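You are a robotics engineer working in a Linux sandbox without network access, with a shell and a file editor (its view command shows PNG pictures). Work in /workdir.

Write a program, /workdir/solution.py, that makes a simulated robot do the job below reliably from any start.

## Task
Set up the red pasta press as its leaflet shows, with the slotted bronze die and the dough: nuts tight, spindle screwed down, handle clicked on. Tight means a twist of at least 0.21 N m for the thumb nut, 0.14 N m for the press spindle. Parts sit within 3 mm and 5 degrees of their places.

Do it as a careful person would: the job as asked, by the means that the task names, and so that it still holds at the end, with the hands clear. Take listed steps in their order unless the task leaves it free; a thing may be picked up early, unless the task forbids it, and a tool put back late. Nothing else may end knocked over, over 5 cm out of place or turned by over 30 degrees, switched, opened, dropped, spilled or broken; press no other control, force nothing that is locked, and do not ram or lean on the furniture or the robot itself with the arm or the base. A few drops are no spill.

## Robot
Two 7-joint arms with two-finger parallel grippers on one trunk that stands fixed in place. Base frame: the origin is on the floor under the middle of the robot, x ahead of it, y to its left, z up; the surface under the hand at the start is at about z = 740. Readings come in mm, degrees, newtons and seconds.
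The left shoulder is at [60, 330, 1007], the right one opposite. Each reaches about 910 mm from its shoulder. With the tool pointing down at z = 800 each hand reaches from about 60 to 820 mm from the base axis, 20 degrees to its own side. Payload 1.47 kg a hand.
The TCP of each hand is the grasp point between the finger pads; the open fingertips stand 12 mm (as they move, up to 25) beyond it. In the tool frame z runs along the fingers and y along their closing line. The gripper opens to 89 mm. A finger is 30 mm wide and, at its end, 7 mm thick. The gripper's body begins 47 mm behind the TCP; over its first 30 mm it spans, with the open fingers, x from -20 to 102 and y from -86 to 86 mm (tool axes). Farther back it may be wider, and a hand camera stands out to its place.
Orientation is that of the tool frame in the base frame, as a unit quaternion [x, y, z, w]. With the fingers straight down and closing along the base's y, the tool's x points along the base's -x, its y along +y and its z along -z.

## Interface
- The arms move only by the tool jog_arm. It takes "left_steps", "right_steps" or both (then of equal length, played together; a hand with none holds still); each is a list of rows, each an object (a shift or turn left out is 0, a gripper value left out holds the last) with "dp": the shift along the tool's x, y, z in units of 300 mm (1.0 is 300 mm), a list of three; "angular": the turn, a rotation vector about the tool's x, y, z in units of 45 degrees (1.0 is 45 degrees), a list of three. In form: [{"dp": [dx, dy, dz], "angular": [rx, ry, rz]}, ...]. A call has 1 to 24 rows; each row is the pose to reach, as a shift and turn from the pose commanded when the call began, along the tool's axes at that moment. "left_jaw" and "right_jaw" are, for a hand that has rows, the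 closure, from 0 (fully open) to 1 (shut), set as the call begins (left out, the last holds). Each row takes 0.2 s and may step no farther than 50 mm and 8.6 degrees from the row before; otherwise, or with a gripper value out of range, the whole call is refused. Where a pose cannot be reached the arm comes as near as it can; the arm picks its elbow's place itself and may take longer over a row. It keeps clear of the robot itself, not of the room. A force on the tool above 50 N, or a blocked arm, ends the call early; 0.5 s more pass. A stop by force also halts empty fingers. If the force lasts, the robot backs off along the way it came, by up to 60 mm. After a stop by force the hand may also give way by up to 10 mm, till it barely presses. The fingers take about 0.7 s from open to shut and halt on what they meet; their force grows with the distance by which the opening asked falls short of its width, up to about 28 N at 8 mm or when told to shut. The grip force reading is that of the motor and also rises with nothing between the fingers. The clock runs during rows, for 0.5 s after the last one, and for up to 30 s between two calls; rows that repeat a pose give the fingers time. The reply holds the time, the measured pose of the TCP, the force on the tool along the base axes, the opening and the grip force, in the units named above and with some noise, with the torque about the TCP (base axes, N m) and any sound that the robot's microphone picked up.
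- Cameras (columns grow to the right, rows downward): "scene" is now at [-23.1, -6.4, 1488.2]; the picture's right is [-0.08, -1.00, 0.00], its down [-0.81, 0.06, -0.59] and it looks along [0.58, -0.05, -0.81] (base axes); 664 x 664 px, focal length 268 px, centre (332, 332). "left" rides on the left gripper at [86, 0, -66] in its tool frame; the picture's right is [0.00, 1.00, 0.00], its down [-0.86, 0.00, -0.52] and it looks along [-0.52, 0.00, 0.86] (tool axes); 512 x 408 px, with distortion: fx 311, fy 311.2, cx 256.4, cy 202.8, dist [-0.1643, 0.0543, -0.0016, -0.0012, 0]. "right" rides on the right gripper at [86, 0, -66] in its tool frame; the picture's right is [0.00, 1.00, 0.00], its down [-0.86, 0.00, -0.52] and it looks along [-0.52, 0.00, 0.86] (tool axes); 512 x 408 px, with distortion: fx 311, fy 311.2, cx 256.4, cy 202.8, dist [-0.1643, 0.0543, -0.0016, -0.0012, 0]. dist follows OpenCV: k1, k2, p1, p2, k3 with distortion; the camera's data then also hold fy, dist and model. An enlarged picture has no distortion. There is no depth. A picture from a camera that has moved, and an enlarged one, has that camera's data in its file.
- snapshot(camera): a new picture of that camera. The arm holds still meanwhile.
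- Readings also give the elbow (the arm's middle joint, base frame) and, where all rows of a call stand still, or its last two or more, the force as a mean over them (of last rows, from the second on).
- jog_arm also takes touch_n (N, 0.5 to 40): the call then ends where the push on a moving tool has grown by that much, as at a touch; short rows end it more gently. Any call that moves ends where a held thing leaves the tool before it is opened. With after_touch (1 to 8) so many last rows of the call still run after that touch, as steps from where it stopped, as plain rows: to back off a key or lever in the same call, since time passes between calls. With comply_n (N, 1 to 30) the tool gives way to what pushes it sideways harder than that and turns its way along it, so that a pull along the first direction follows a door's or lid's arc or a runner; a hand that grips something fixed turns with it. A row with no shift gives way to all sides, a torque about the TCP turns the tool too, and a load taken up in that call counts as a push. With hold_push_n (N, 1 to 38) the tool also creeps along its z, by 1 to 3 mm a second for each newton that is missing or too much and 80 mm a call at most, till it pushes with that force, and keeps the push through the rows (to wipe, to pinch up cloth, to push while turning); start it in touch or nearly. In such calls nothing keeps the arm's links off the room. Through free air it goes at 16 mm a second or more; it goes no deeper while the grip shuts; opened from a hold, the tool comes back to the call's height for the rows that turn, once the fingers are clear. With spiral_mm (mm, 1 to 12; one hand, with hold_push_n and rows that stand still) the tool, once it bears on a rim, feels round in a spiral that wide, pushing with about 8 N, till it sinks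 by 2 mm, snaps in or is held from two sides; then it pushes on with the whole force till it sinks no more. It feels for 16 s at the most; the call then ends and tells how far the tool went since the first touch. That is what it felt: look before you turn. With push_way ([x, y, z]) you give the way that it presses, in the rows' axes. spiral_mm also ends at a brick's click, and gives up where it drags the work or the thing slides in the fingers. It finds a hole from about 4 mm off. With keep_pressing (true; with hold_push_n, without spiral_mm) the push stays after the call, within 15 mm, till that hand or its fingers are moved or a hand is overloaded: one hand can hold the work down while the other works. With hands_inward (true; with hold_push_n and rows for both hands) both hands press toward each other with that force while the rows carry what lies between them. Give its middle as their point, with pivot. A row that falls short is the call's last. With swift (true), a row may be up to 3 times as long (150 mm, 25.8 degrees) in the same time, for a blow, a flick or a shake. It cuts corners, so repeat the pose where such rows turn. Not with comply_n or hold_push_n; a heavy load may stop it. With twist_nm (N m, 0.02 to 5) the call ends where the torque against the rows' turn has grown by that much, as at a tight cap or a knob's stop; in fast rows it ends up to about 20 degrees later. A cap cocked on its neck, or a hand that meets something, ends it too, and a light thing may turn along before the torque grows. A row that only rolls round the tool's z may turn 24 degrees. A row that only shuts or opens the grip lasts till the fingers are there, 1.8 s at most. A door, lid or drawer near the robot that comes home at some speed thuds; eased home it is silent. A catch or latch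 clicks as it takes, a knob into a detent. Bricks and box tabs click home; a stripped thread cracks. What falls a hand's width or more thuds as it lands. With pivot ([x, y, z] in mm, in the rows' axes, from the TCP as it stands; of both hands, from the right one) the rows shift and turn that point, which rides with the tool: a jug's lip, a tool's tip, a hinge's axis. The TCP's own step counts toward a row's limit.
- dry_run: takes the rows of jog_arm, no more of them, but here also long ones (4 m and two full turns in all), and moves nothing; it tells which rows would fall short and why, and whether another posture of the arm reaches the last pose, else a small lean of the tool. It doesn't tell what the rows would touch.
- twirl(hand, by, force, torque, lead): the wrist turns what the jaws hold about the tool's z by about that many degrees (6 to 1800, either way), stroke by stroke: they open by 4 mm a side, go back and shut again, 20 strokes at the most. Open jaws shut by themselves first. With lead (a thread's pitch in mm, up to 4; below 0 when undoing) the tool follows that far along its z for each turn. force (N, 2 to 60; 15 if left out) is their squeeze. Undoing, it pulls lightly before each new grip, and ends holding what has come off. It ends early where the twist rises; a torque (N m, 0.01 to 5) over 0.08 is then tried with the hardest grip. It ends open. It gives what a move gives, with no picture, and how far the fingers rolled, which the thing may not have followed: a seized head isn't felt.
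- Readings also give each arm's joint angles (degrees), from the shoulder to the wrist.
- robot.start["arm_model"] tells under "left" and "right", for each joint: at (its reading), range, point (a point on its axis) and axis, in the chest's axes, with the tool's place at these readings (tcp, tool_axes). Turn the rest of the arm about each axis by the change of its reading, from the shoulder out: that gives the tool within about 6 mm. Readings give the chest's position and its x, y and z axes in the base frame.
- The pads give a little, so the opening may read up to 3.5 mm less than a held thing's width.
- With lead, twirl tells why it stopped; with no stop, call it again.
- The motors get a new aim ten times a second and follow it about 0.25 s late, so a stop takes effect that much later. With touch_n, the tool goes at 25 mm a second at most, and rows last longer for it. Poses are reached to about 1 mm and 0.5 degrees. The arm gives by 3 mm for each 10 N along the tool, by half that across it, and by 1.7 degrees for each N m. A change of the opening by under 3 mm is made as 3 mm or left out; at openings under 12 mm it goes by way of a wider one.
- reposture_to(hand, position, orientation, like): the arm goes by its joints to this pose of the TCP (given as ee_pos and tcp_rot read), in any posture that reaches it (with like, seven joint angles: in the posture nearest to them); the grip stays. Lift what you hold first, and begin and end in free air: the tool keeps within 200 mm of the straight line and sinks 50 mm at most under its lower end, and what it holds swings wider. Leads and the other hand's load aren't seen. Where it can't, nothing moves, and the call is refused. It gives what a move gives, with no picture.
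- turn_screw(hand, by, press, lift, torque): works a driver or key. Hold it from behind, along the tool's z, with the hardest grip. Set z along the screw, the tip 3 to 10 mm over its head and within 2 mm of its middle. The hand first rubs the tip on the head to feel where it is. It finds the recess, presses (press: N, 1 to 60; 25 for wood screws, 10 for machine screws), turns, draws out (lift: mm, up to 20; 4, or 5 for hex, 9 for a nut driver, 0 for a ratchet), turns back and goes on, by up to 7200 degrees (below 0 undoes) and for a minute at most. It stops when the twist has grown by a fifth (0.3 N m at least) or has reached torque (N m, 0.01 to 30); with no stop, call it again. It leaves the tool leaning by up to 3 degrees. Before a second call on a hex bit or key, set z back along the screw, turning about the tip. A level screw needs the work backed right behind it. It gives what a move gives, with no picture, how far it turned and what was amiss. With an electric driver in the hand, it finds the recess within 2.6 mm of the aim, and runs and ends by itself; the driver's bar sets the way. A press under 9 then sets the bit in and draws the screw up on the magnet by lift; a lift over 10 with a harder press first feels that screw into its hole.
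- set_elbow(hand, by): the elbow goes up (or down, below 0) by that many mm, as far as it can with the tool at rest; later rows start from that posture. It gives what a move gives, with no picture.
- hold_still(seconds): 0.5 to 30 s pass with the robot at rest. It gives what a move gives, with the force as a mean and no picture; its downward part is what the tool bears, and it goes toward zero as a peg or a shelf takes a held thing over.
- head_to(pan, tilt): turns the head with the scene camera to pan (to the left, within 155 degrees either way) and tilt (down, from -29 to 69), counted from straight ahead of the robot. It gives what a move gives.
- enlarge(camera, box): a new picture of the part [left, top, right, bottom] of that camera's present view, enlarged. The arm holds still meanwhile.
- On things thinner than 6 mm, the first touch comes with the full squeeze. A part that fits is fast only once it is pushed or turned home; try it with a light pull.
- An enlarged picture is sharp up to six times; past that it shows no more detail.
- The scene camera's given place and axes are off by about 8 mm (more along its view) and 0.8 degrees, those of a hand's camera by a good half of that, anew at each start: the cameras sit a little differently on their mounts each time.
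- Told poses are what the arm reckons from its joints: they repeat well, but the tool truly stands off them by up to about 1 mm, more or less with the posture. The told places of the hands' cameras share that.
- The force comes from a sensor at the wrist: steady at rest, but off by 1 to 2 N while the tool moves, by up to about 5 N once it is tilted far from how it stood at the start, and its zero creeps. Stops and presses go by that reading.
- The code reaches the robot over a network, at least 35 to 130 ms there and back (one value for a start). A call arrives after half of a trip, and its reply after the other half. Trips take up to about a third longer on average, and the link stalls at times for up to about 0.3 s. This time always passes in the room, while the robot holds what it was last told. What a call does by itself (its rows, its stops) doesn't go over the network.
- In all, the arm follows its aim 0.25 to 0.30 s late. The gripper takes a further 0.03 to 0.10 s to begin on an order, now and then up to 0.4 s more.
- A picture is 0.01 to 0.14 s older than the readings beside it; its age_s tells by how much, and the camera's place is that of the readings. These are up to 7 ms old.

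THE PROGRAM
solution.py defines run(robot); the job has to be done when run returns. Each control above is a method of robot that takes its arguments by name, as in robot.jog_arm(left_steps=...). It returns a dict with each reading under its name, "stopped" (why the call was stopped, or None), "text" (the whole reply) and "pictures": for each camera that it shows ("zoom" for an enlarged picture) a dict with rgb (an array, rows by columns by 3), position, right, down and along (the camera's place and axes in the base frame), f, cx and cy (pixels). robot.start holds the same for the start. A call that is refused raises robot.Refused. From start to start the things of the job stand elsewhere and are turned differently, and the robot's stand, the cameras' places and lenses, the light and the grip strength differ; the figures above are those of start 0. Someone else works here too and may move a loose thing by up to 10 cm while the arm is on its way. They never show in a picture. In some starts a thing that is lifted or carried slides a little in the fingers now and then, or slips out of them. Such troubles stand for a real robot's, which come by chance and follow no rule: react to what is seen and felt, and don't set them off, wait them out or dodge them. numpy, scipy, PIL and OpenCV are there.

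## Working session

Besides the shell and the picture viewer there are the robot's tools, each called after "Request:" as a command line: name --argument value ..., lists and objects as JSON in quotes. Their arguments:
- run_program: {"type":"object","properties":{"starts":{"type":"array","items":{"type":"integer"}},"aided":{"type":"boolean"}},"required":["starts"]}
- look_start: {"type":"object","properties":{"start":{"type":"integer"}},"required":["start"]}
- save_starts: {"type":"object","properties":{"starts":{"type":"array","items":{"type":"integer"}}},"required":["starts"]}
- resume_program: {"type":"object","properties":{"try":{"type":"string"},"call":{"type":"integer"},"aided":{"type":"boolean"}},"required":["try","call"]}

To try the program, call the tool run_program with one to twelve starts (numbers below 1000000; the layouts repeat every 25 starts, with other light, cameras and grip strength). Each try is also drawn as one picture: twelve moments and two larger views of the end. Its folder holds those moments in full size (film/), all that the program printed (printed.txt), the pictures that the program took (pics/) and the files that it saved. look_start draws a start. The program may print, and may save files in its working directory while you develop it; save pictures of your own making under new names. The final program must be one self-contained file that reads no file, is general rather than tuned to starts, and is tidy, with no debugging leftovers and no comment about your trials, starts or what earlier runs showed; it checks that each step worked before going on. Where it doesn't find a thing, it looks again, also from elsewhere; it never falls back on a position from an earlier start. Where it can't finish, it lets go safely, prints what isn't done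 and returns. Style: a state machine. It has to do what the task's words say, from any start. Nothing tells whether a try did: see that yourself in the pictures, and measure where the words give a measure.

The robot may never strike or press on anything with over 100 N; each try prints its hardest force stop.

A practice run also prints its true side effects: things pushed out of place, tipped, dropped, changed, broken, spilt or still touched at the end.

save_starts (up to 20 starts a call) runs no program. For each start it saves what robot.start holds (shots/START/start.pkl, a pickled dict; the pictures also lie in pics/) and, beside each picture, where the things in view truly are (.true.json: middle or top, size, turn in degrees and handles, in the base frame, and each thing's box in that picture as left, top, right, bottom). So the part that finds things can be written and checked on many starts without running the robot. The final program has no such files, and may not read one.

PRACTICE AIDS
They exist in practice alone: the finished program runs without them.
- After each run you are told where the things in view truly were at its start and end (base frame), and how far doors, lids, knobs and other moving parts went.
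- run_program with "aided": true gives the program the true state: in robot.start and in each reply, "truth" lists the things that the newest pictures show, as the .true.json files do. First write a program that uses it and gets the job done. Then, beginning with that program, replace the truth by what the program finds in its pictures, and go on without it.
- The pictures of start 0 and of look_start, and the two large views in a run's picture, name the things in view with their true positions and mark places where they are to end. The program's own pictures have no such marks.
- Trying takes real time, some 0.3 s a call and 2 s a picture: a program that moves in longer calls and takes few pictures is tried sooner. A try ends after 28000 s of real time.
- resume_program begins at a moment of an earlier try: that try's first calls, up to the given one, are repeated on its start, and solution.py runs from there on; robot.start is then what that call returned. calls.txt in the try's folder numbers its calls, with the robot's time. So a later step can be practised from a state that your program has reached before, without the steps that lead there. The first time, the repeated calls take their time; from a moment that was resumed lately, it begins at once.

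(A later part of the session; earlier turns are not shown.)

View /tmp/m.png

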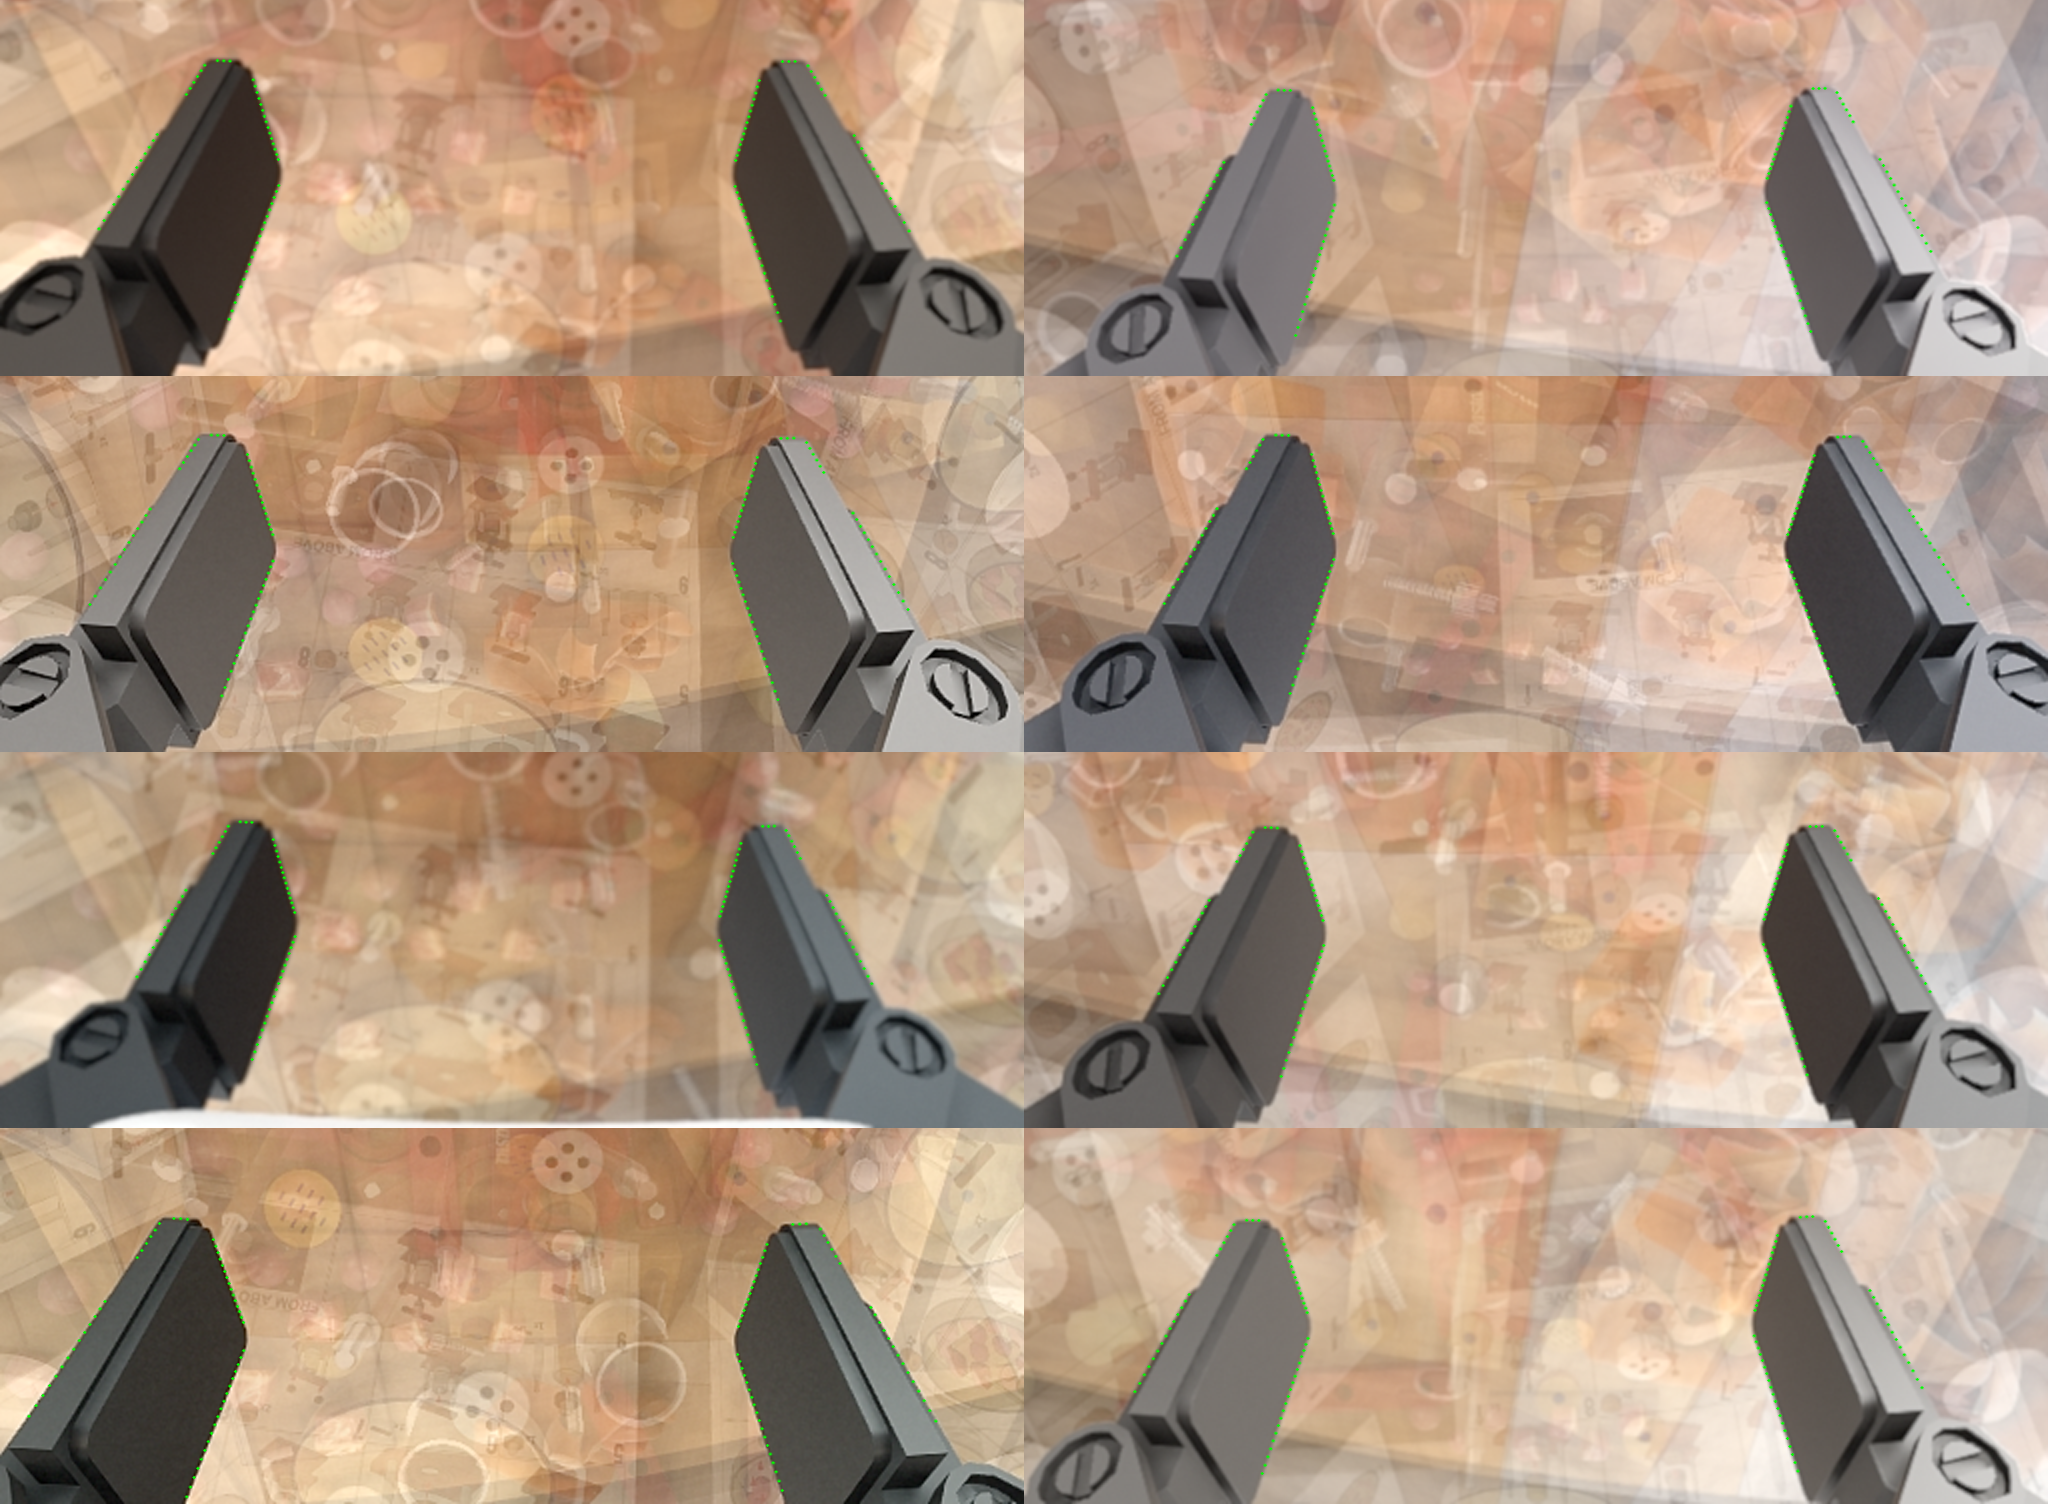

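```bash
cd /workdir/dev; wc -l src/*.py; cat src/00_head.py src/10_shapes.py
```

```text
  212 src/00_head.py
  123 src/10_shapes.py
  242 src/20_vision.py
  114 src/30_search.py
  146 src/40_arm.py
  120 src/45_table.py
  148 src/50_plan.py
  437 src/60_job.py
 1542 total
"""Sets up the pasta press: die, barrel, dough, piston, bridge, two nuts, spindle, handle.

The hand cameras survey the table, and shape models of the parts are fitted to the
pictures. Grips and paths are planned against these models. A state machine takes one
part after the other through find, fetch, seat, fasten and check.
Lengths are in mm, angles in degrees, poses are 4 x 4 matrices in the base frame.
"""
import collections
import copy
import functools
import itertools

import cv2
import numpy as np
from scipy.ndimage import binary_opening, distance_transform_edt, maximum_filter
from scipy.optimize import least_squares
from scipy.spatial.transform import Rotation

TABLE = 740.0
UP = np.array([0.0, 0.0, 1.0])


def log(*a):  # dev
    print(*[np.round(np.asarray(x, float), 2).tolist() if isinstance(x, (np.ndarray, float, np.floating)) else x for x in a], flush=True)  # dev
  # dev
  # dev
class Trouble(Exception):
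    """A step did not work as planned."""


# ---------------------------------------------------------------- geometry

def pose(shift=(0, 0, 0), turn=(0, 0, 0)):
    """The pose with this position and this rotation vector."""
    T = np.eye(4)
    T[:3, :3] = cv2.Rodrigues(np.radians(np.asarray(turn, float)))[0]
    T[:3, 3] = shift
    return T


def spun(yaw):
    return pose(turn=(0, 0, yaw))


def raised(height):
    return pose((0, 0, height))


def about(point, turn):
    """The rotation about a point."""
    return pose(point, turn) @ pose(-np.asarray(point, float))


def inv(T):
    return np.linalg.inv(T)


def moved(T, points):
    return np.asarray(points, float) @ T[:3, :3].T + T[:3, 3]


def turn_of(T):
    return Rotation.from_matrix(T[:3, :3]).as_rotvec(degrees=True)


def norm(v):
    return np.linalg.norm(v, axis=-1)


def unit(v):
    return v / np.maximum(norm(v), 1e-9)[..., None]


def swing(a, b):
    """The smallest rotation vector that takes direction a to direction b."""
    axis = np.cross(a, b)
    return unit(axis) * np.degrees(np.arctan2(norm(axis), np.dot(a, b)))


def heading(v):
    return np.degrees(np.arctan2(v[1], v[0]))


def spread(low, high, step):
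    """The middles of equal pieces, none longer than step, between low and high."""
    n = max(1, int(np.ceil((high - low) / step)))
    return low + (np.arange(n) + 0.5) * (high - low) / n


def circle(radius, step):
    """Points and tangents of a circle round the z axis."""
    a = spread(0, 2 * np.pi, min(step / radius, 0.5))
    c, s, zero = np.cos(a), np.sin(a), 0 * a
    return radius * np.c_[c, s, zero], np.c_[-s, c, zero]


class Solid:
    """A box, or a cylinder round its own z with an optional bore."""

    def __init__(self, place, half, colour=None, is_round=False, bore=0.0):
        self.place, self.half, self.colour = place, np.array(half, float), colour
        self.is_round, self.bore = is_round, bore

    def at(self, T):
        return Solid(T @ self.place, self.half, self.colour, self.is_round, self.bore)

    def edges(self, step):
        """Points and tangents along its rims or corners."""
        lines = []
        if self.is_round:
            for radius, end in itertools.product({self.half[0], self.bore} - {0.0}, (-1, 1)):
                points, tangents = circle(radius, step)
                lines.append((points + UP * end * self.half[2], tangents))
        else:
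            for k, a, b in itertools.product(range(3), (-1, 1), (-1, 1)):
                along = spread(-self.half[k], self.half[k], step)
                axis = np.eye(3)[k]
                corner = np.roll([0, a, b], k) * self.half
                lines.append((corner + np.outer(along, axis), np.tile(axis, (len(along), 1))))
        points, tangents = map(np.vstack, zip(*lines))
        return moved(self.place, points), tangents @ self.place[:3, :3].T

    def flanks(self, eye, step):
        """Points and tangents along the two outlines of a cylinder's wall, seen from eye."""
        eye = moved(inv(self.place), eye)
        radius, distance = self.half[0], norm(eye[:2])
        if not self.is_round or distance < 1.5 * radius:
            return np.zeros((0, 3)), np.zeros((0, 3))
        angles = np.arctan2(eye[1], eye[0]) + np.arccos(radius / distance) * np.array([-1, 1])
        points = [(radius * np.cos(a), radius * np.sin(a), z)
                  for a in angles for z in spread(-self.half[2], self.half[2], step)]
        return moved(self.place, points), np.tile(self.place[:3, 2], (len(points), 1))

    def skin(self, step):
        """Points spread over its faces."""
        h = self.half
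        if self.is_round:
            ring = circle(h[0], step)[0]
            faces = [ring + UP * z for z in spread(-h[2], h[2], step)]
            faces += [circle(r, step)[0] + UP * z
                      for r in spread(self.bore, h[0], step) for z in (-h[2], h[2])]
        else:
            faces = [list(itertools.product(*[(-h[i], h[i]) if i == k else spread(-h[i], h[i], step)
                                              for i in range(3)])) for k in range(3)]
        return moved(self.place, np.vstack(faces))


def box(x, y, z, colour=None):
    """The box over these three spans."""
    spans = np.array([x, y, z], float)
    return Solid(pose(spans.mean(1)), np.ptp(spans, axis=1) / 2, colour)


def rod(radius, z, colour=None, bore=0.0, at=(0, 0)):
    """The upright cylinder over the span z."""
    return Solid(pose((*at, np.mean(z))), (radius, radius, np.ptp(z) / 2), colour, True, bore)


class Solids:
    """Several solids, for distance and sight tests."""

    def __init__(self, solids):
        self.axes = np.array([s.place[:3, :3] for s in solids])
        self.centre = np.array([s.place[:3, 3] for s in solids])[:, None]
        self.half = np.array([s.half for s in solids])[:, None]
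        self.is_round = np.array([s.is_round for s in solids])[:, None]
        self.bore = np.array([s.bore for s in solids])[:, None]
        self.extent = self.half @ np.abs(self.axes).transpose(0, 2, 1)

    def near(self, points, margin):
        """Which of the solids come within margin of the box round the points."""
        return np.all((self.centre + self.extent > points.min(0) - margin)
                      & (self.centre - self.extent < points.max(0) + margin), axis=(1, 2))

    def distances(self, points, enough=15.0):
        """Each point's distance to the nearest solid, counted up to enough; below 0 inside."""
        near = np.flatnonzero(self.near(points, enough))
        k, i = np.nonzero(np.all(np.abs(points - self.centre[near]) < self.extent[near] + enough, axis=-1))
        k = near[k]
        local = np.einsum('ni,nij->nj', points[i] - self.centre[k, 0], self.axes[k])
        over, is_round = np.abs(local) - self.half[k, 0], self.is_round[k, 0]
        over[is_round, 0] = norm(local[is_round, :2]) - self.half[k[is_round], 0, 0]
        over[is_round, 1] = -1e3
        least = np.full(len(points), float(enough))
        np.minimum.at(least, i, norm(np.maximum(over, 0)) + np.minimum(over.max(-1), 0))
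        return least

    def clearance(self, points, enough=15.0):
        return self.distances(points, enough).min()

    def hide(self, points, eye, depth=1.0):
        """Which points have more than depth of solid between them and the eye."""
        k = self.near(np.vstack([points, eye]), 0)
        start = (points - self.centre[k]) @ self.axes[k]
        way = unit(eye - points) @ self.axes[k] + 1e-9
        ends = np.stack([(-self.half[k] - start) / way, (self.half[k] - start) / way])
        enter, leave = ends.min(0), ends.max(0)

        def chord(radius):
            a = np.sum(way[..., :2] ** 2, -1)
            b = np.sum(way[..., :2] * start[..., :2], -1)
            root = np.sqrt(np.maximum(b * b - a * (np.sum(start[..., :2] ** 2, -1) - radius ** 2), 0))
            return (-b - root) / a, (-b + root) / a

        wall, bore = chord(self.half[k][..., 0] - 0.15), chord(self.bore[k] + 0.15)
        first = np.where(self.is_round[k], np.maximum(wall[0], enter[..., 2]), enter.max(-1))
        last = np.where(self.is_round[k], np.minimum(wall[1], leave[..., 2]), leave.min(-1))
        first, last = np.maximum(first, 0), np.minimum(last, norm(eye - points))
        hollow = np.maximum(np.minimum(last, bore[1]) - np.maximum(first, bore[0]), 0)
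        return np.any(last - first - hollow > depth, axis=0)


# ---------------------------------------------------------------- the things and the hand

class Shape:
    """A rigid thing that stands on z = 0, as it does in the press.

    rims: the circles (x, y, z, radius) that pictures show; those of its cylinders unless given.
    folds: its symmetry round z, 0 for a turned part.
    tilts: the turns about y in which it can rest, the usual one first.
    propped: further tilts, which it takes with one end on something low.
    """

    def __init__(self, solids, rims=None, holes=(), folds=0, tilts=(0,), propped=(), step=3.0):
        self.solids, self.folds, self.tilts, self.propped, self.step = solids, folds, tilts, propped, step
        lines = [s.edges(step) for s in solids] if rims is None else []
        for x, y, z, radius in [(0, 0, z, radius) for radius, z in rims or ()] + list(holes):
            points, tangents = circle(radius, min(step, radius / 3))
            lines.append((points + (x, y, z), tangents))
        self.points, self.tangents = map(np.vstack, zip(*lines))
        skins = [s.skin(2 * step) for s in solids]
        self.skin = np.vstack(skins)
        self.colours = np.concatenate([[s.colour] * len(p) for s, p in zip(solids, skins)])
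        self.hull = np.vstack([s.edges(7.0)[0] for s in solids] + [s.skin(11.0) for s in solids])
        self.middle = UP * self.hull[:, 2].max() / 2
        self.radius = norm(self.hull - self.middle).max()

    def at(self, T):
        return [s.at(T) for s in self.solids]

    def lines(self, T, eye):
        """Points and tangents of its edges and outlines at pose T, for a view from eye."""
        flanks = [s.flanks(moved(inv(T), eye), self.step) for s in self.solids]
        points, tangents = map(np.vstack, zip((self.points, self.tangents), *flanks))
        return moved(T, points), tangents @ T[:3, :3].T

    def resting(self, tilt):
        """Its pose at this tilt on the plane z = 0, with its middle over the origin."""
        T = pose(turn=(0, tilt, 0)) @ pose(-self.middle)
        return raised(-moved(T, self.hull)[:, 2].min()) @ T

    def alike(self, T):
        """The poses that can't be told from T."""
        if self.folds:
            return [T @ spun(yaw) for yaw in np.arange(0, 360, 360 / self.folds)]
        level = T @ spun(heading(T[2, :2])) if abs(T[2, 2]) < 0.95 else T
        return [level @ spun(yaw) for yaw in range(0, 360, 10)]


POST = 55.0
PRESS = Shape(
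    [box((-79, 79), (-48.5, 48.5), (0, 11.5), 'red'), box((-68, 68), (-36, 36), (62, 74), 'red'),
     rod(33, (74, 79), 'red', 27)]
    + [rod(r, z, c, at=(x, 0)) for x in (-POST, POST)
       for r, z, c in ((11, (11.5, 62), 'red'), (6.5, (74, 175.3), None), (4, (175.3, 200.3), 'steel'))]
    + [rod(5, (11.5, 15.5), 'steel', at=(x, y)) for x in (-68, 68) for y in (-38, 38)],
    holes=[(0, 0, 74, 17)], folds=2, step=4.0)
BLOCK = Shape([box((-50, 50), (-95, 95), (0, 26), 'pine')], holes=[(0, 0, 26, 7)], folds=2, step=5.0)
SPARE_DIE = Shape([rod(25, (0, 18), 'white')])
DIE = Shape([rod(25, (0, 18), 'bronze')], [(25, 1), (25, 16.7), (23.7, 18)], tilts=(0, 90))
BARREL = Shape([rod(29, (0, 15), 'steel', 25), rod(25, (15, 75), 'steel', 21)],
               [(29, 0), (29, 15), (25, 75), (21, 73)], tilts=(0, 93.8, 180))
DOUGH = Shape([rod(19.5, (4, 46), 'yellow'), rod(17.3, (0, 50), 'yellow')], [(18.3, 1.3), (18.3, 48.7)], tilts=(0, 90))
PISTON = Shape([rod(20.5, (0, 10), 'black'), rod(10, (10, 28), 'steel')],
               [(20.5, 0.5), (20.5, 10), (9.3, 27.7)], tilts=(0, 120, 180), step=2.0)
BRIDGE = Shape([box((-70, 70), (-14, 14), (0, 14), 'red')],
               holes=[(-POST, 0, 14, 4.7), (POST, 0, 14, 4.7), (0, 0, 14, 6.5)], folds=2)
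NUT = Shape([rod(14, (0, 15), 'bronze', 4.15)], [(13.8, 3), (13.8, 15), (4.15, 15)], tilts=(0, 90), step=2.0)
SPINDLE = Shape([rod(6, (0, 48), 'steel'), rod(14, (48, 62), 'steel'), rod(6, (62, 76), 'steel')],
                [(5.5, 0.5), (14, 48), (14, 62), (5, 76)], tilts=(80.5,), propped=(94,), step=2.0)
HANDLE = Shape([rod(13, (0, 30), 'steel'), rod(9, (-52, 52), 'brown').at(pose((0, 0, 20), (0, 90, 0)))],
               folds=2, step=2.5)


def fingertip(width):
    """How far the fingertips stand beyond the TCP at this opening."""
    return np.sqrt(55.0 ** 2 - (width / 2 - 9) ** 2) - 30.0


def finger_solids(width):
    """Both fingers with their links, in the tool frame."""
    tip = pose((0, width / 2, fingertip(width)))
    link = tip @ pose((0, 8, -45), (44, 0, 0))
    finger = [box((-15, 15), (0, 7), (-42, 0)).at(tip), box((-10, 10), (7, 14), (-42, -10)).at(tip),
              box((-14, 14), (-9, 9), (-28, 3)).at(link), box((-7, 7), (-12, 12), (-50, -28)).at(link)]
    return finger + [s.at(spun(180)) for s in finger]


PALM = [box((-25, 25), (-50, 50), (-80, -47)), box((-32, 32), (-56, 56), (-115, -80)),
        box((-38, 38), (-48, 48), (-150, -115)), box((-58, -32), (-17, 17), (-120, -79)),
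        box((-66, 13), (-14, 14), (-14, 14)).at(pose((91, 0, -84), (0, -32, 0)))]


@functools.lru_cache(maxsize=None)
def hand_points(width):
    """Points over the hand's skin at this opening, in the tool frame."""
    fine = [s.edges(7.0)[0] for s in finger_solids(width)] + [s.skin(11.0) for s in finger_solids(width)]
    coarse = [s.edges(11.0)[0] for s in PALM] + [s.skin(16.0) for s in PALM]
    return np.vstack(fine + coarse)


Grip = collections.namedtuple('Grip', 'tool width cost')
PITCHES = (0, 8, 15, 25, 35, 45, 55, 70, 85, 100, 125, 140, 180)


def grips(shape, spots):
    """The ways to hold a shape, as tool poses in its frame, the plainest first.

    spots: (pose with y along the closing line, width, depths of the fingertips past it, cost).
    """
    found, body = [], Solids(shape.solids)
    for spot, width, depths, cost in spots:
        for pitch, depth in itertools.product({p * s for p in PITCHES for s in (1, -1)} - {-180}, depths):
            tool = spot @ pose(turn=(0, 180 + pitch, 0)) @ raised(depth - fingertip(width))
            if body.clearance(moved(tool, hand_points(width + 1))) > 0:
                found.append(Grip(tool, width, cost + (depths[0] - depth) / 4))
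    return sorted(found, key=lambda grip: grip.cost + grip.tool[2, 2])


def pushes(height):
    """Tool poses in which the shut fingertips bear on the axis at this height."""
    return [Grip(pose((0, 0, height), (0, 180 + pitch, 0)) @ pose((-14 * np.sign(pitch), 0, -fingertip(0))), 0, 0)
            for pitch in (0, -8, 8, -15, 15, -25, 25, -35, 35)]
```

```bash
cd /workdir/dev; cat src/20_vision.py src/30_search.py
```

```text
# ---------------------------------------------------------------- pictures

def sample(image, uv):
    """The image's values at these pixels."""
    flat = uv.reshape(len(uv), -1, 2).astype(np.float32)
    values = cv2.remap(image, flat, None, cv2.INTER_LINEAR, borderMode=cv2.BORDER_REPLICATE)
    return values.reshape(*uv.shape[:-1], -1)


class Camera:
    """What is learned about a hand camera: the error of its mount and its colour cast."""

    def __init__(self):
        self.error = np.zeros(6)
        self.cast = np.zeros(3, np.float32)


class View:
    """A picture of a hand camera, with the fingers that stand in front of it."""

    def __init__(self, picture, camera, fingers):
        self.rgb, self.camera, self.fingers = picture['rgb'], camera, fingers
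        axes = np.array([picture['right'], picture['down'], picture['along']]).T
        self.told = pose(picture['position'], Rotation.from_matrix(axes).as_rotvec(degrees=True))
        self.focal = np.array([picture['f'], picture.get('fy', picture['f'])])
        self.centre = np.array([picture['cx'], picture['cy']]) - 0.5
        self.lens = np.array(picture.get('dist', np.zeros(5)), float)
        self.size = np.array(self.rgb.shape[1::-1])
        self.blurred = {}

    @property
    def place(self):
        return self.told @ pose(self.camera.error[:3], self.camera.error[3:])

    @property
    def eye(self):
        return self.place[:3, 3]

    def tones(self, blur=0.7):
        """The logarithm of the colours, so that steps don't depend on the light."""
        blur = round(blur * 2 + 0.01) / 2
        if blur not in self.blurred:
            self.blurred[blur] = np.log(cv2.GaussianBlur(self.rgb.astype(np.float32), (0, 0), blur) + 10)
        return self.blurred[blur]

    def project(self, points):
        local = moved(inv(self.place), points)
        x, y = np.moveaxis(np.clip(local[..., :2] / np.maximum(local[..., 2:], 1), -3, 3), -1, 0)
        k1, k2, p1, p2, k3 = self.lens
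        r = x * x + y * y
        gain = 1 + r * (k1 + r * (k2 + r * k3))
        bent = np.stack([x * gain + 2 * p1 * x * y + p2 * (r + 2 * x * x),
                         y * gain + 2 * p2 * x * y + p1 * (r + 2 * y * y)], -1)
        return bent * self.focal + self.centre

    def rays(self, uv):
        """The directions of these pixels in the camera's frame."""
        matrix = np.vstack([np.c_[np.diag(self.focal), self.centre], UP])
        flat = cv2.undistortPointsIter(np.reshape(uv, (-1, 1, 2)), matrix, self.lens, None, None, (3, 20, 1e-8))
        return np.c_[flat[:, 0], np.ones(len(flat))]

    def shows(self, points, solids=()):
        """Which points lie in the picture, hidden neither by the fingers nor by these solids."""
        uv = self.project(points)
        seen = np.all((uv > 3) & (uv < self.size - 4), axis=1)
        if seen.any():
            seen[seen] = ~Solids(self.fingers + list(solids)).hide(points[seen], self.eye)
        return seen


class Trace:
    """The edges of a shape that one view shows, and the steps of colour across each of them."""

    def __init__(self, view, shape, T, reach, others):
        eye = view.eye
        points, tangents = shape.lines(T, eye)
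        seen = view.shows(points, shape.at(T) + others)
        seen &= norm(np.cross(tangents, unit(points - eye))) > 0.25
        self.view, self.points = view, points[seen]
        if len(self.points) < 5:
            self.points = self.points[:0]
            return
        self.uv = view.project(self.points)
        motion = np.stack([view.project(self.points + axis * 0.1) - self.uv for axis in np.eye(3)], -1) * 10
        along = unit(np.einsum('nij,nj->ni', motion, tangents[seen]))
        across = along[:, ::-1] * (-1, 1)
        self.scale = view.focal[0] / norm(self.points.mean(0) - eye)
        self.slope = np.einsum('ni,nij->nj', across, motion)
        blur = np.clip(reach * self.scale / 10, 0.7, 2.5)
        self.pitch = blur * 0.7
        half = int(max(reach * self.scale, 2.0) / self.pitch) + 2
        self.offsets = np.arange(-half, half + 1) * self.pitch
        line = self.uv[:, None] + self.offsets[:, None] * across[:, None]
        side = along[:, None] * max(1.0, 0.4 * shape.step * self.scale)
        tones = sum(sample(view.tones(blur), line + k * side) for k in (-1, 0, 1)) / 3
        step = norm(np.gradient(tones, axis=1)) / 0.7
        self.steps = step / (step + 0.08)

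    def nearest_edges(self):
        """For each point, the offset in pixels of the likeliest edge and a weight for it."""
        s = self.steps
        peaks = (s[:, 1:-1] >= s[:, :-2]) & (s[:, 1:-1] > s[:, 2:])
        merit = peaks * s[:, 1:-1] * np.exp(-(self.offsets[1:-1] / self.offsets[-1]) ** 2)
        rows, k = np.arange(len(s)), merit.argmax(1) + 1
        before, peak, after = s[rows, k - 1], s[rows, k], s[rows, k + 1]
        fraction = 0.5 * (before - after) / np.minimum(before - 2 * peak + after, -1e-6)
        found = peaks[rows, k - 1]
        return found * (self.offsets[k] + fraction * self.pitch), found * peak ** 2

    def support(self, shifts):
        """The summed edge strength, above the usual, that each shift of the shape would meet."""
        k = np.rint(shifts @ self.slope.T / self.pitch).astype(int) + len(self.offsets) // 2
        contrast = self.steps - self.steps.mean(1, keepdims=True)
        return contrast[np.arange(len(contrast)), np.clip(k, 0, len(self.offsets) - 1)].sum(-1)


def traces(views, shape, T, reach, others):
    every = (Trace(view, shape, T, reach, others) for view in views)
    return [trace for trace in every if len(trace.points)]


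def levers(trace, frame):
    """How the trace's edges move for a shift and a turn along the axes of frame."""
    axes, arms = frame[:3, :3], trace.points - frame[:3, 3]
    return np.c_[trace.slope @ axes, np.cross(arms, trace.slope) @ axes * np.pi / 180]


def robust_step(slopes, offsets, weights, widths, doubt, so_far):
    """The change of the unknowns that best explains the offsets, within their doubt."""
    doubt = np.maximum(doubt, 1e-4)
    step = np.zeros(len(doubt))
    for _ in range(4):
        w = weights / (1 + ((offsets - slopes @ step) / widths) ** 2) / widths ** 2 * 0.3
        step = np.linalg.solve(slopes.T @ (slopes * w[:, None]) + np.diag(doubt ** -2.0),
                               slopes.T @ (w * offsets) - so_far / doubt ** 2)
    return step


def fit(views, shape, T, doubt, others=(), axes=np.eye(4), reach=4.0):
    """Moves a shape onto its edges in the views. doubt: three shifts and three turns, along axes."""
    others, doubt = list(others), np.array(doubt, float)
    frame = axes.copy()
    found = traces(views, shape, T, reach, others)
    grid = [np.linspace(-reach, reach, 21) if d >= 1.5 else [0.0] for d in doubt[:3]]
    shifts = np.array(list(itertools.product(*grid))) @ frame[:3, :3].T
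    if found:
        T = pose(shifts[np.argmax(sum(trace.support(shifts) for trace in found))]) @ T
    total = np.zeros(6)
    for reach in (min(reach, 3.0), 2.0, 1.2, 1.0):
        found = traces(views, shape, T, reach, others)
        if not found:
            break
        frame[:3, 3] = moved(T, shape.middle)
        offsets, weights = np.hstack([trace.nearest_edges() for trace in found])
        widths = np.concatenate([np.full(len(t.points), t.offsets[-1] / 4) for t in found])
        step = robust_step(np.vstack([levers(t, frame) for t in found]), offsets, weights, widths, doubt, total)
        total += step
        T = frame @ pose(step[:3], step[3:]) @ inv(frame) @ T
    return T


def edge_score(views, shape, T, others=()):
    """How much stronger the edges are on the shape's outlines than beside them."""
    found = traces(views, shape, T, 6.0, list(others))
    count = sum(len(trace.points) for trace in found)
    return sum(trace.support(np.zeros(3)) for trace in found) / (count + 20)


def matched_rays(views):
    """For pairs of views, the rays to the features that both show."""
    sift = cv2.SIFT_create(contrastThreshold=0.015, enable_precise_upscale=True)
    features = []
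    for view in views:
        keys, marks = sift.detectAndCompute(cv2.cvtColor(view.rgb, cv2.COLOR_RGB2GRAY), None)
        rays = view.rays(np.array([key.pt for key in keys]))
        free = view.shows(moved(view.place, 300 * rays))
        features.append((view, rays[free], marks[free]))
    pairs = []
    for (one, rays_a, marks_a), (two, rays_b, marks_b) in itertools.combinations(features, 2):
        hits = [(best.queryIdx, best.trainIdx) for best, second in cv2.BFMatcher().knnMatch(marks_a, marks_b, k=2)
                if best.distance < 0.75 * second.distance]
        if len(hits) >= 5:
            a, b = np.transpose(hits)
            pairs.append((one, two, rays_a[a], rays_b[b]))
    return pairs


def crossings(pairs):
    """By how many pixels the matched rays miss each other, and where they come nearest."""
    misses, points = [], []
    for one, two, a, b in pairs:
        a, b, base = a @ one.place[:3, :3].T, b @ two.place[:3, :3].T, two.eye - one.eye
        normal = np.cross(a, b)
        misses.append(one.focal[0] * (normal @ base) / np.hypot(norm(np.cross(base, a)), norm(np.cross(base, b))))
        depth = np.sum(np.cross(base, b) * normal, 1) / (norm(normal) ** 2 + 1e-9)
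        points.append(one.eye + a * depth[:, None])
    return np.concatenate(misses), np.vstack(points)


MOUNT_DOUBT = np.array([4.0, 4.0, 6.0, 0.4, 0.4, 0.4])


def calibrate_by_features(cameras, views):
    """Finds the cameras' mount errors from the features in the views, and gives their places."""
    pairs = matched_rays(views)

    def misses(errors):
        for camera, error in zip(cameras, errors.reshape(-1, 6)):
            camera.error = error
        return np.r_[crossings(pairs)[0], 0.3 * errors / np.tile(MOUNT_DOUBT, len(cameras))]

    errors = np.zeros(6 * len(cameras))
    for width in (4.0, 1.0, 0.5):
        errors = least_squares(misses, errors, loss='cauchy', f_scale=width).x
    misses(errors)
    gaps, points = crossings(pairs)
    return points[np.abs(gaps) < 0.5]


def calibrate_by_shapes(cameras, views, things):
    """Refines the mount errors together with the poses of things, a list of [shape, pose]."""
    first = 6 * len(cameras)
    doubt = np.r_[np.tile(MOUNT_DOUBT, len(cameras)), np.tile((5, 5, 0, 0, 0, 3), len(things))]
    for reach in (3.0, 2.0, 2.0):
        rows, edges = [], []
        for k, (shape, T) in enumerate(things):
            others = [s for j, (other, place) in enumerate(things) if j != k for s in other.at(place)]
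            for trace in traces(views, shape, T, reach, others):
                row = np.zeros((len(trace.points), len(doubt)))
                c = 6 * cameras.index(trace.view.camera)
                row[:, c:c + 6] = -levers(trace, trace.view.place)
                row[:, first + 6 * k:][:, :6] = levers(trace, pose(T[:3, 3]))
                rows.append(row)
                edges.append((*trace.nearest_edges(), np.full(len(row), trace.offsets[-1] / 4)))
        so_far = np.r_[np.concatenate([camera.error for camera in cameras]), np.zeros(6 * len(things))]
        step = robust_step(np.vstack(rows), *np.hstack(edges), doubt, so_far).reshape(-1, 6)
        for camera, change in zip(cameras, step):
            camera.error = camera.error + change
        for thing, change in zip(things, step[len(cameras):]):
            thing[1] = pose(change[:3]) @ about(thing[1][:3, 3], change[3:]) @ thing[1]


# ---------------------------------------------------------------- finding things

# Mean and spread of log red/green, log blue/green and log red, relative to the wooden top.
COLOURS = {
    'red': ((0.95, 0.27, -0.2), (0.35, 0.25, 0.7)),
    'bronze': ((0.12, -0.75, 0.15), (0.2, 0.28, 0.5)),
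    'yellow': ((-0.2, -0.18, 0.42), (0.11, 0.19, 0.45)),
    'pine': ((-0.07, -0.14, 0.3), (0.09, 0.14, 0.35)),
    'steel': ((-0.32, 0.4, 0.2), (0.14, 0.15, 0.7)),
    'white': ((-0.3, 0.35, 0.55), (0.12, 0.15, 0.35)),
    'black': ((-0.2, 0.33, -1.3), (0.17, 0.2, 0.55)),
    'brown': ((0.08, 0.15, -0.8), (0.2, 0.2, 0.45)),
}


def likeness(tones, colour):
    """How well these tones fit a colour, from 0 to 1."""
    mean, doubt = np.float32(COLOURS[colour])
    features = tones @ np.float32([[1, 0, 1], [-1, -1, 0], [0, 1, 0]])
    return np.exp(-0.5 * np.sum(((features - mean) / doubt) ** 2, -1))


def colour_score(views, shape, T, others=()):
    """How well the colours inside the shape's outline fit it, from 0 to 1."""
    known = np.isin(shape.colours, list(COLOURS))
    points, colours = moved(T, shape.skin[known]), shape.colours[known]
    total, count = 0.0, 5
    for view in views:
        seen = view.shows(points, shape.at(T) + list(others))
        for colour in set(colours[seen]):
            uv = view.project(points[seen & (colours == colour)])
            total += likeness(sample(view.tones(), uv) - view.camera.cast, colour).sum()
            count += len(uv)
    return total / count


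def match(views, shape, T, others=()):
    """How well the views agree with the shape at this pose."""
    return edge_score(views, shape, T, others) * min(1.0, colour_score(views, shape, T, others) / 0.15)


class Atlas:
    """The views laid over each other on level planes. What is at a plane's height comes out sharp."""

    CELL, LEVEL, COARSE = 2.0, 3.0, 5

    def __init__(self, views, solids=(), low=(280, -440), high=(860, 440)):
        self.views, self.solids, self.low = views, list(solids), np.array(low, float)
        self.knots = np.int32(np.subtract(high, low) / self.CELL / self.COARSE)
        self.size = self.knots * self.COARSE
        self.levels = {}

    def places(self):
        return self.low + self.CELL * np.moveaxis(np.indices(self.size), 0, -1)

    def level(self, z):
        """Maps of the edges' directions, of their strength and of each colour, at height z."""
        z = TABLE + self.LEVEL * round((z - TABLE) / self.LEVEL)
        if z not in self.levels:
            cells = (np.indices(self.knots).reshape(2, -1).T + 0.5) * self.COARSE - 0.5
            knots = np.c_[self.low + self.CELL * cells, np.full(len(cells), z)]
            total, count = 0.0, 0.5
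            for view in self.views:
                coarse = np.c_[view.project(knots), view.shows(knots, self.solids)].reshape(*self.knots, 3)
                fine = cv2.resize(coarse.astype(np.float32), self.size[::-1].tolist())
                tones = sample(view.tones(1.0), fine[..., :2]) - view.camera.cast
                dx, dy = (cv2.Sobel(tones, -1, *order, scale=1 / 8) for order in ((0, 1), (1, 0)))
                xx, yy, xy = (cv2.transform(a * b, np.ones((1, 3))) for a, b in ((dx, dx), (dy, dy), (dx, dy)))
                edges = np.dstack([xx - yy, 2 * xy, xx + yy]) / (xx + yy + 0.01)[..., None]
                weight = fine[..., 2:] ** 2
                total, count = total + weight * np.dstack([edges, tones]), count + weight
            mean = total / count
            maps = {colour: likeness(total[..., 3:] / (count - 0.499), colour) for colour in COLOURS}
            self.levels[z] = {'cos': mean[..., 0].copy(), 'sin': mean[..., 1].copy(), 'busy': mean[..., 2], **maps}
        return self.levels[z]

    def scores(self, shape, T):
        """For each cell, how well the shape fits if T is shifted there."""
        eye = T[:3, 3] + 1000 * UP
        points, tangents = shape.lines(T, eye)
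        body = Solids(shape.at(T))
        level = np.flatnonzero(~body.hide(points, eye) & (np.abs(tangents[:, 2]) < 0.5))
        level = level[::1 + len(level) // 80]
        angles = 2 * np.arctan2(tangents[level, 1], tangents[level, 0])
        terms = [(p, name, -w / len(level)) for name, weights in (('cos', np.cos(angles)), ('sin', np.sin(angles)))
                 for p, w in zip(points[level], weights) if abs(w) > 0.2]
        skin = moved(T, shape.skin)
        top = np.flatnonzero(~body.hide(skin, eye) & np.isin(shape.colours, list(COLOURS)))
        top = top[::1 + len(top) // 25]
        terms += [(skin[k], shape.colours[k], 0.5 / len(top)) for k in top]
        pad = 60
        total = np.zeros(self.size + 2 * pad, np.float32)
        for point, name, weight in terms:
            i, j = pad - np.rint(point[:2] / self.CELL).astype(int)
            total[i:i + self.size[0], j:j + self.size[1]] += np.float32(weight) * self.level(point[2])[name]
        return total[pad:-pad, pad:-pad]

    def candidates(self, shape, tilt, floor, allowed, count):
        """The likeliest poses of the shape, resting at this tilt on a floor, in the allowed cells."""
        rest = shape.resting(tilt)
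        span = 360 if tilt % 180 else 360 / shape.folds if shape.folds else 1
        step = np.degrees(4.0 / norm(moved(rest, shape.points)[:, :2]).max())
        poses = [raised(floor) @ spun(yaw) @ rest for yaw in spread(0, span, step)]
        best, which = np.full(self.size, -1.0), np.zeros(self.size, int)
        for k, T in enumerate(poses):
            score = self.scores(shape, T)
            which[score > best] = k
            best = np.maximum(best, score)
        best[~allowed] = -1
        peaks = np.argwhere((best == maximum_filter(best, 9)) & allowed)
        peaks = sorted(peaks, key=lambda cell: -best[tuple(cell)])[:count]
        return [pose((*(self.low + self.CELL * cell), 0)) @ poses[which[tuple(cell)]] for cell in peaks]
```

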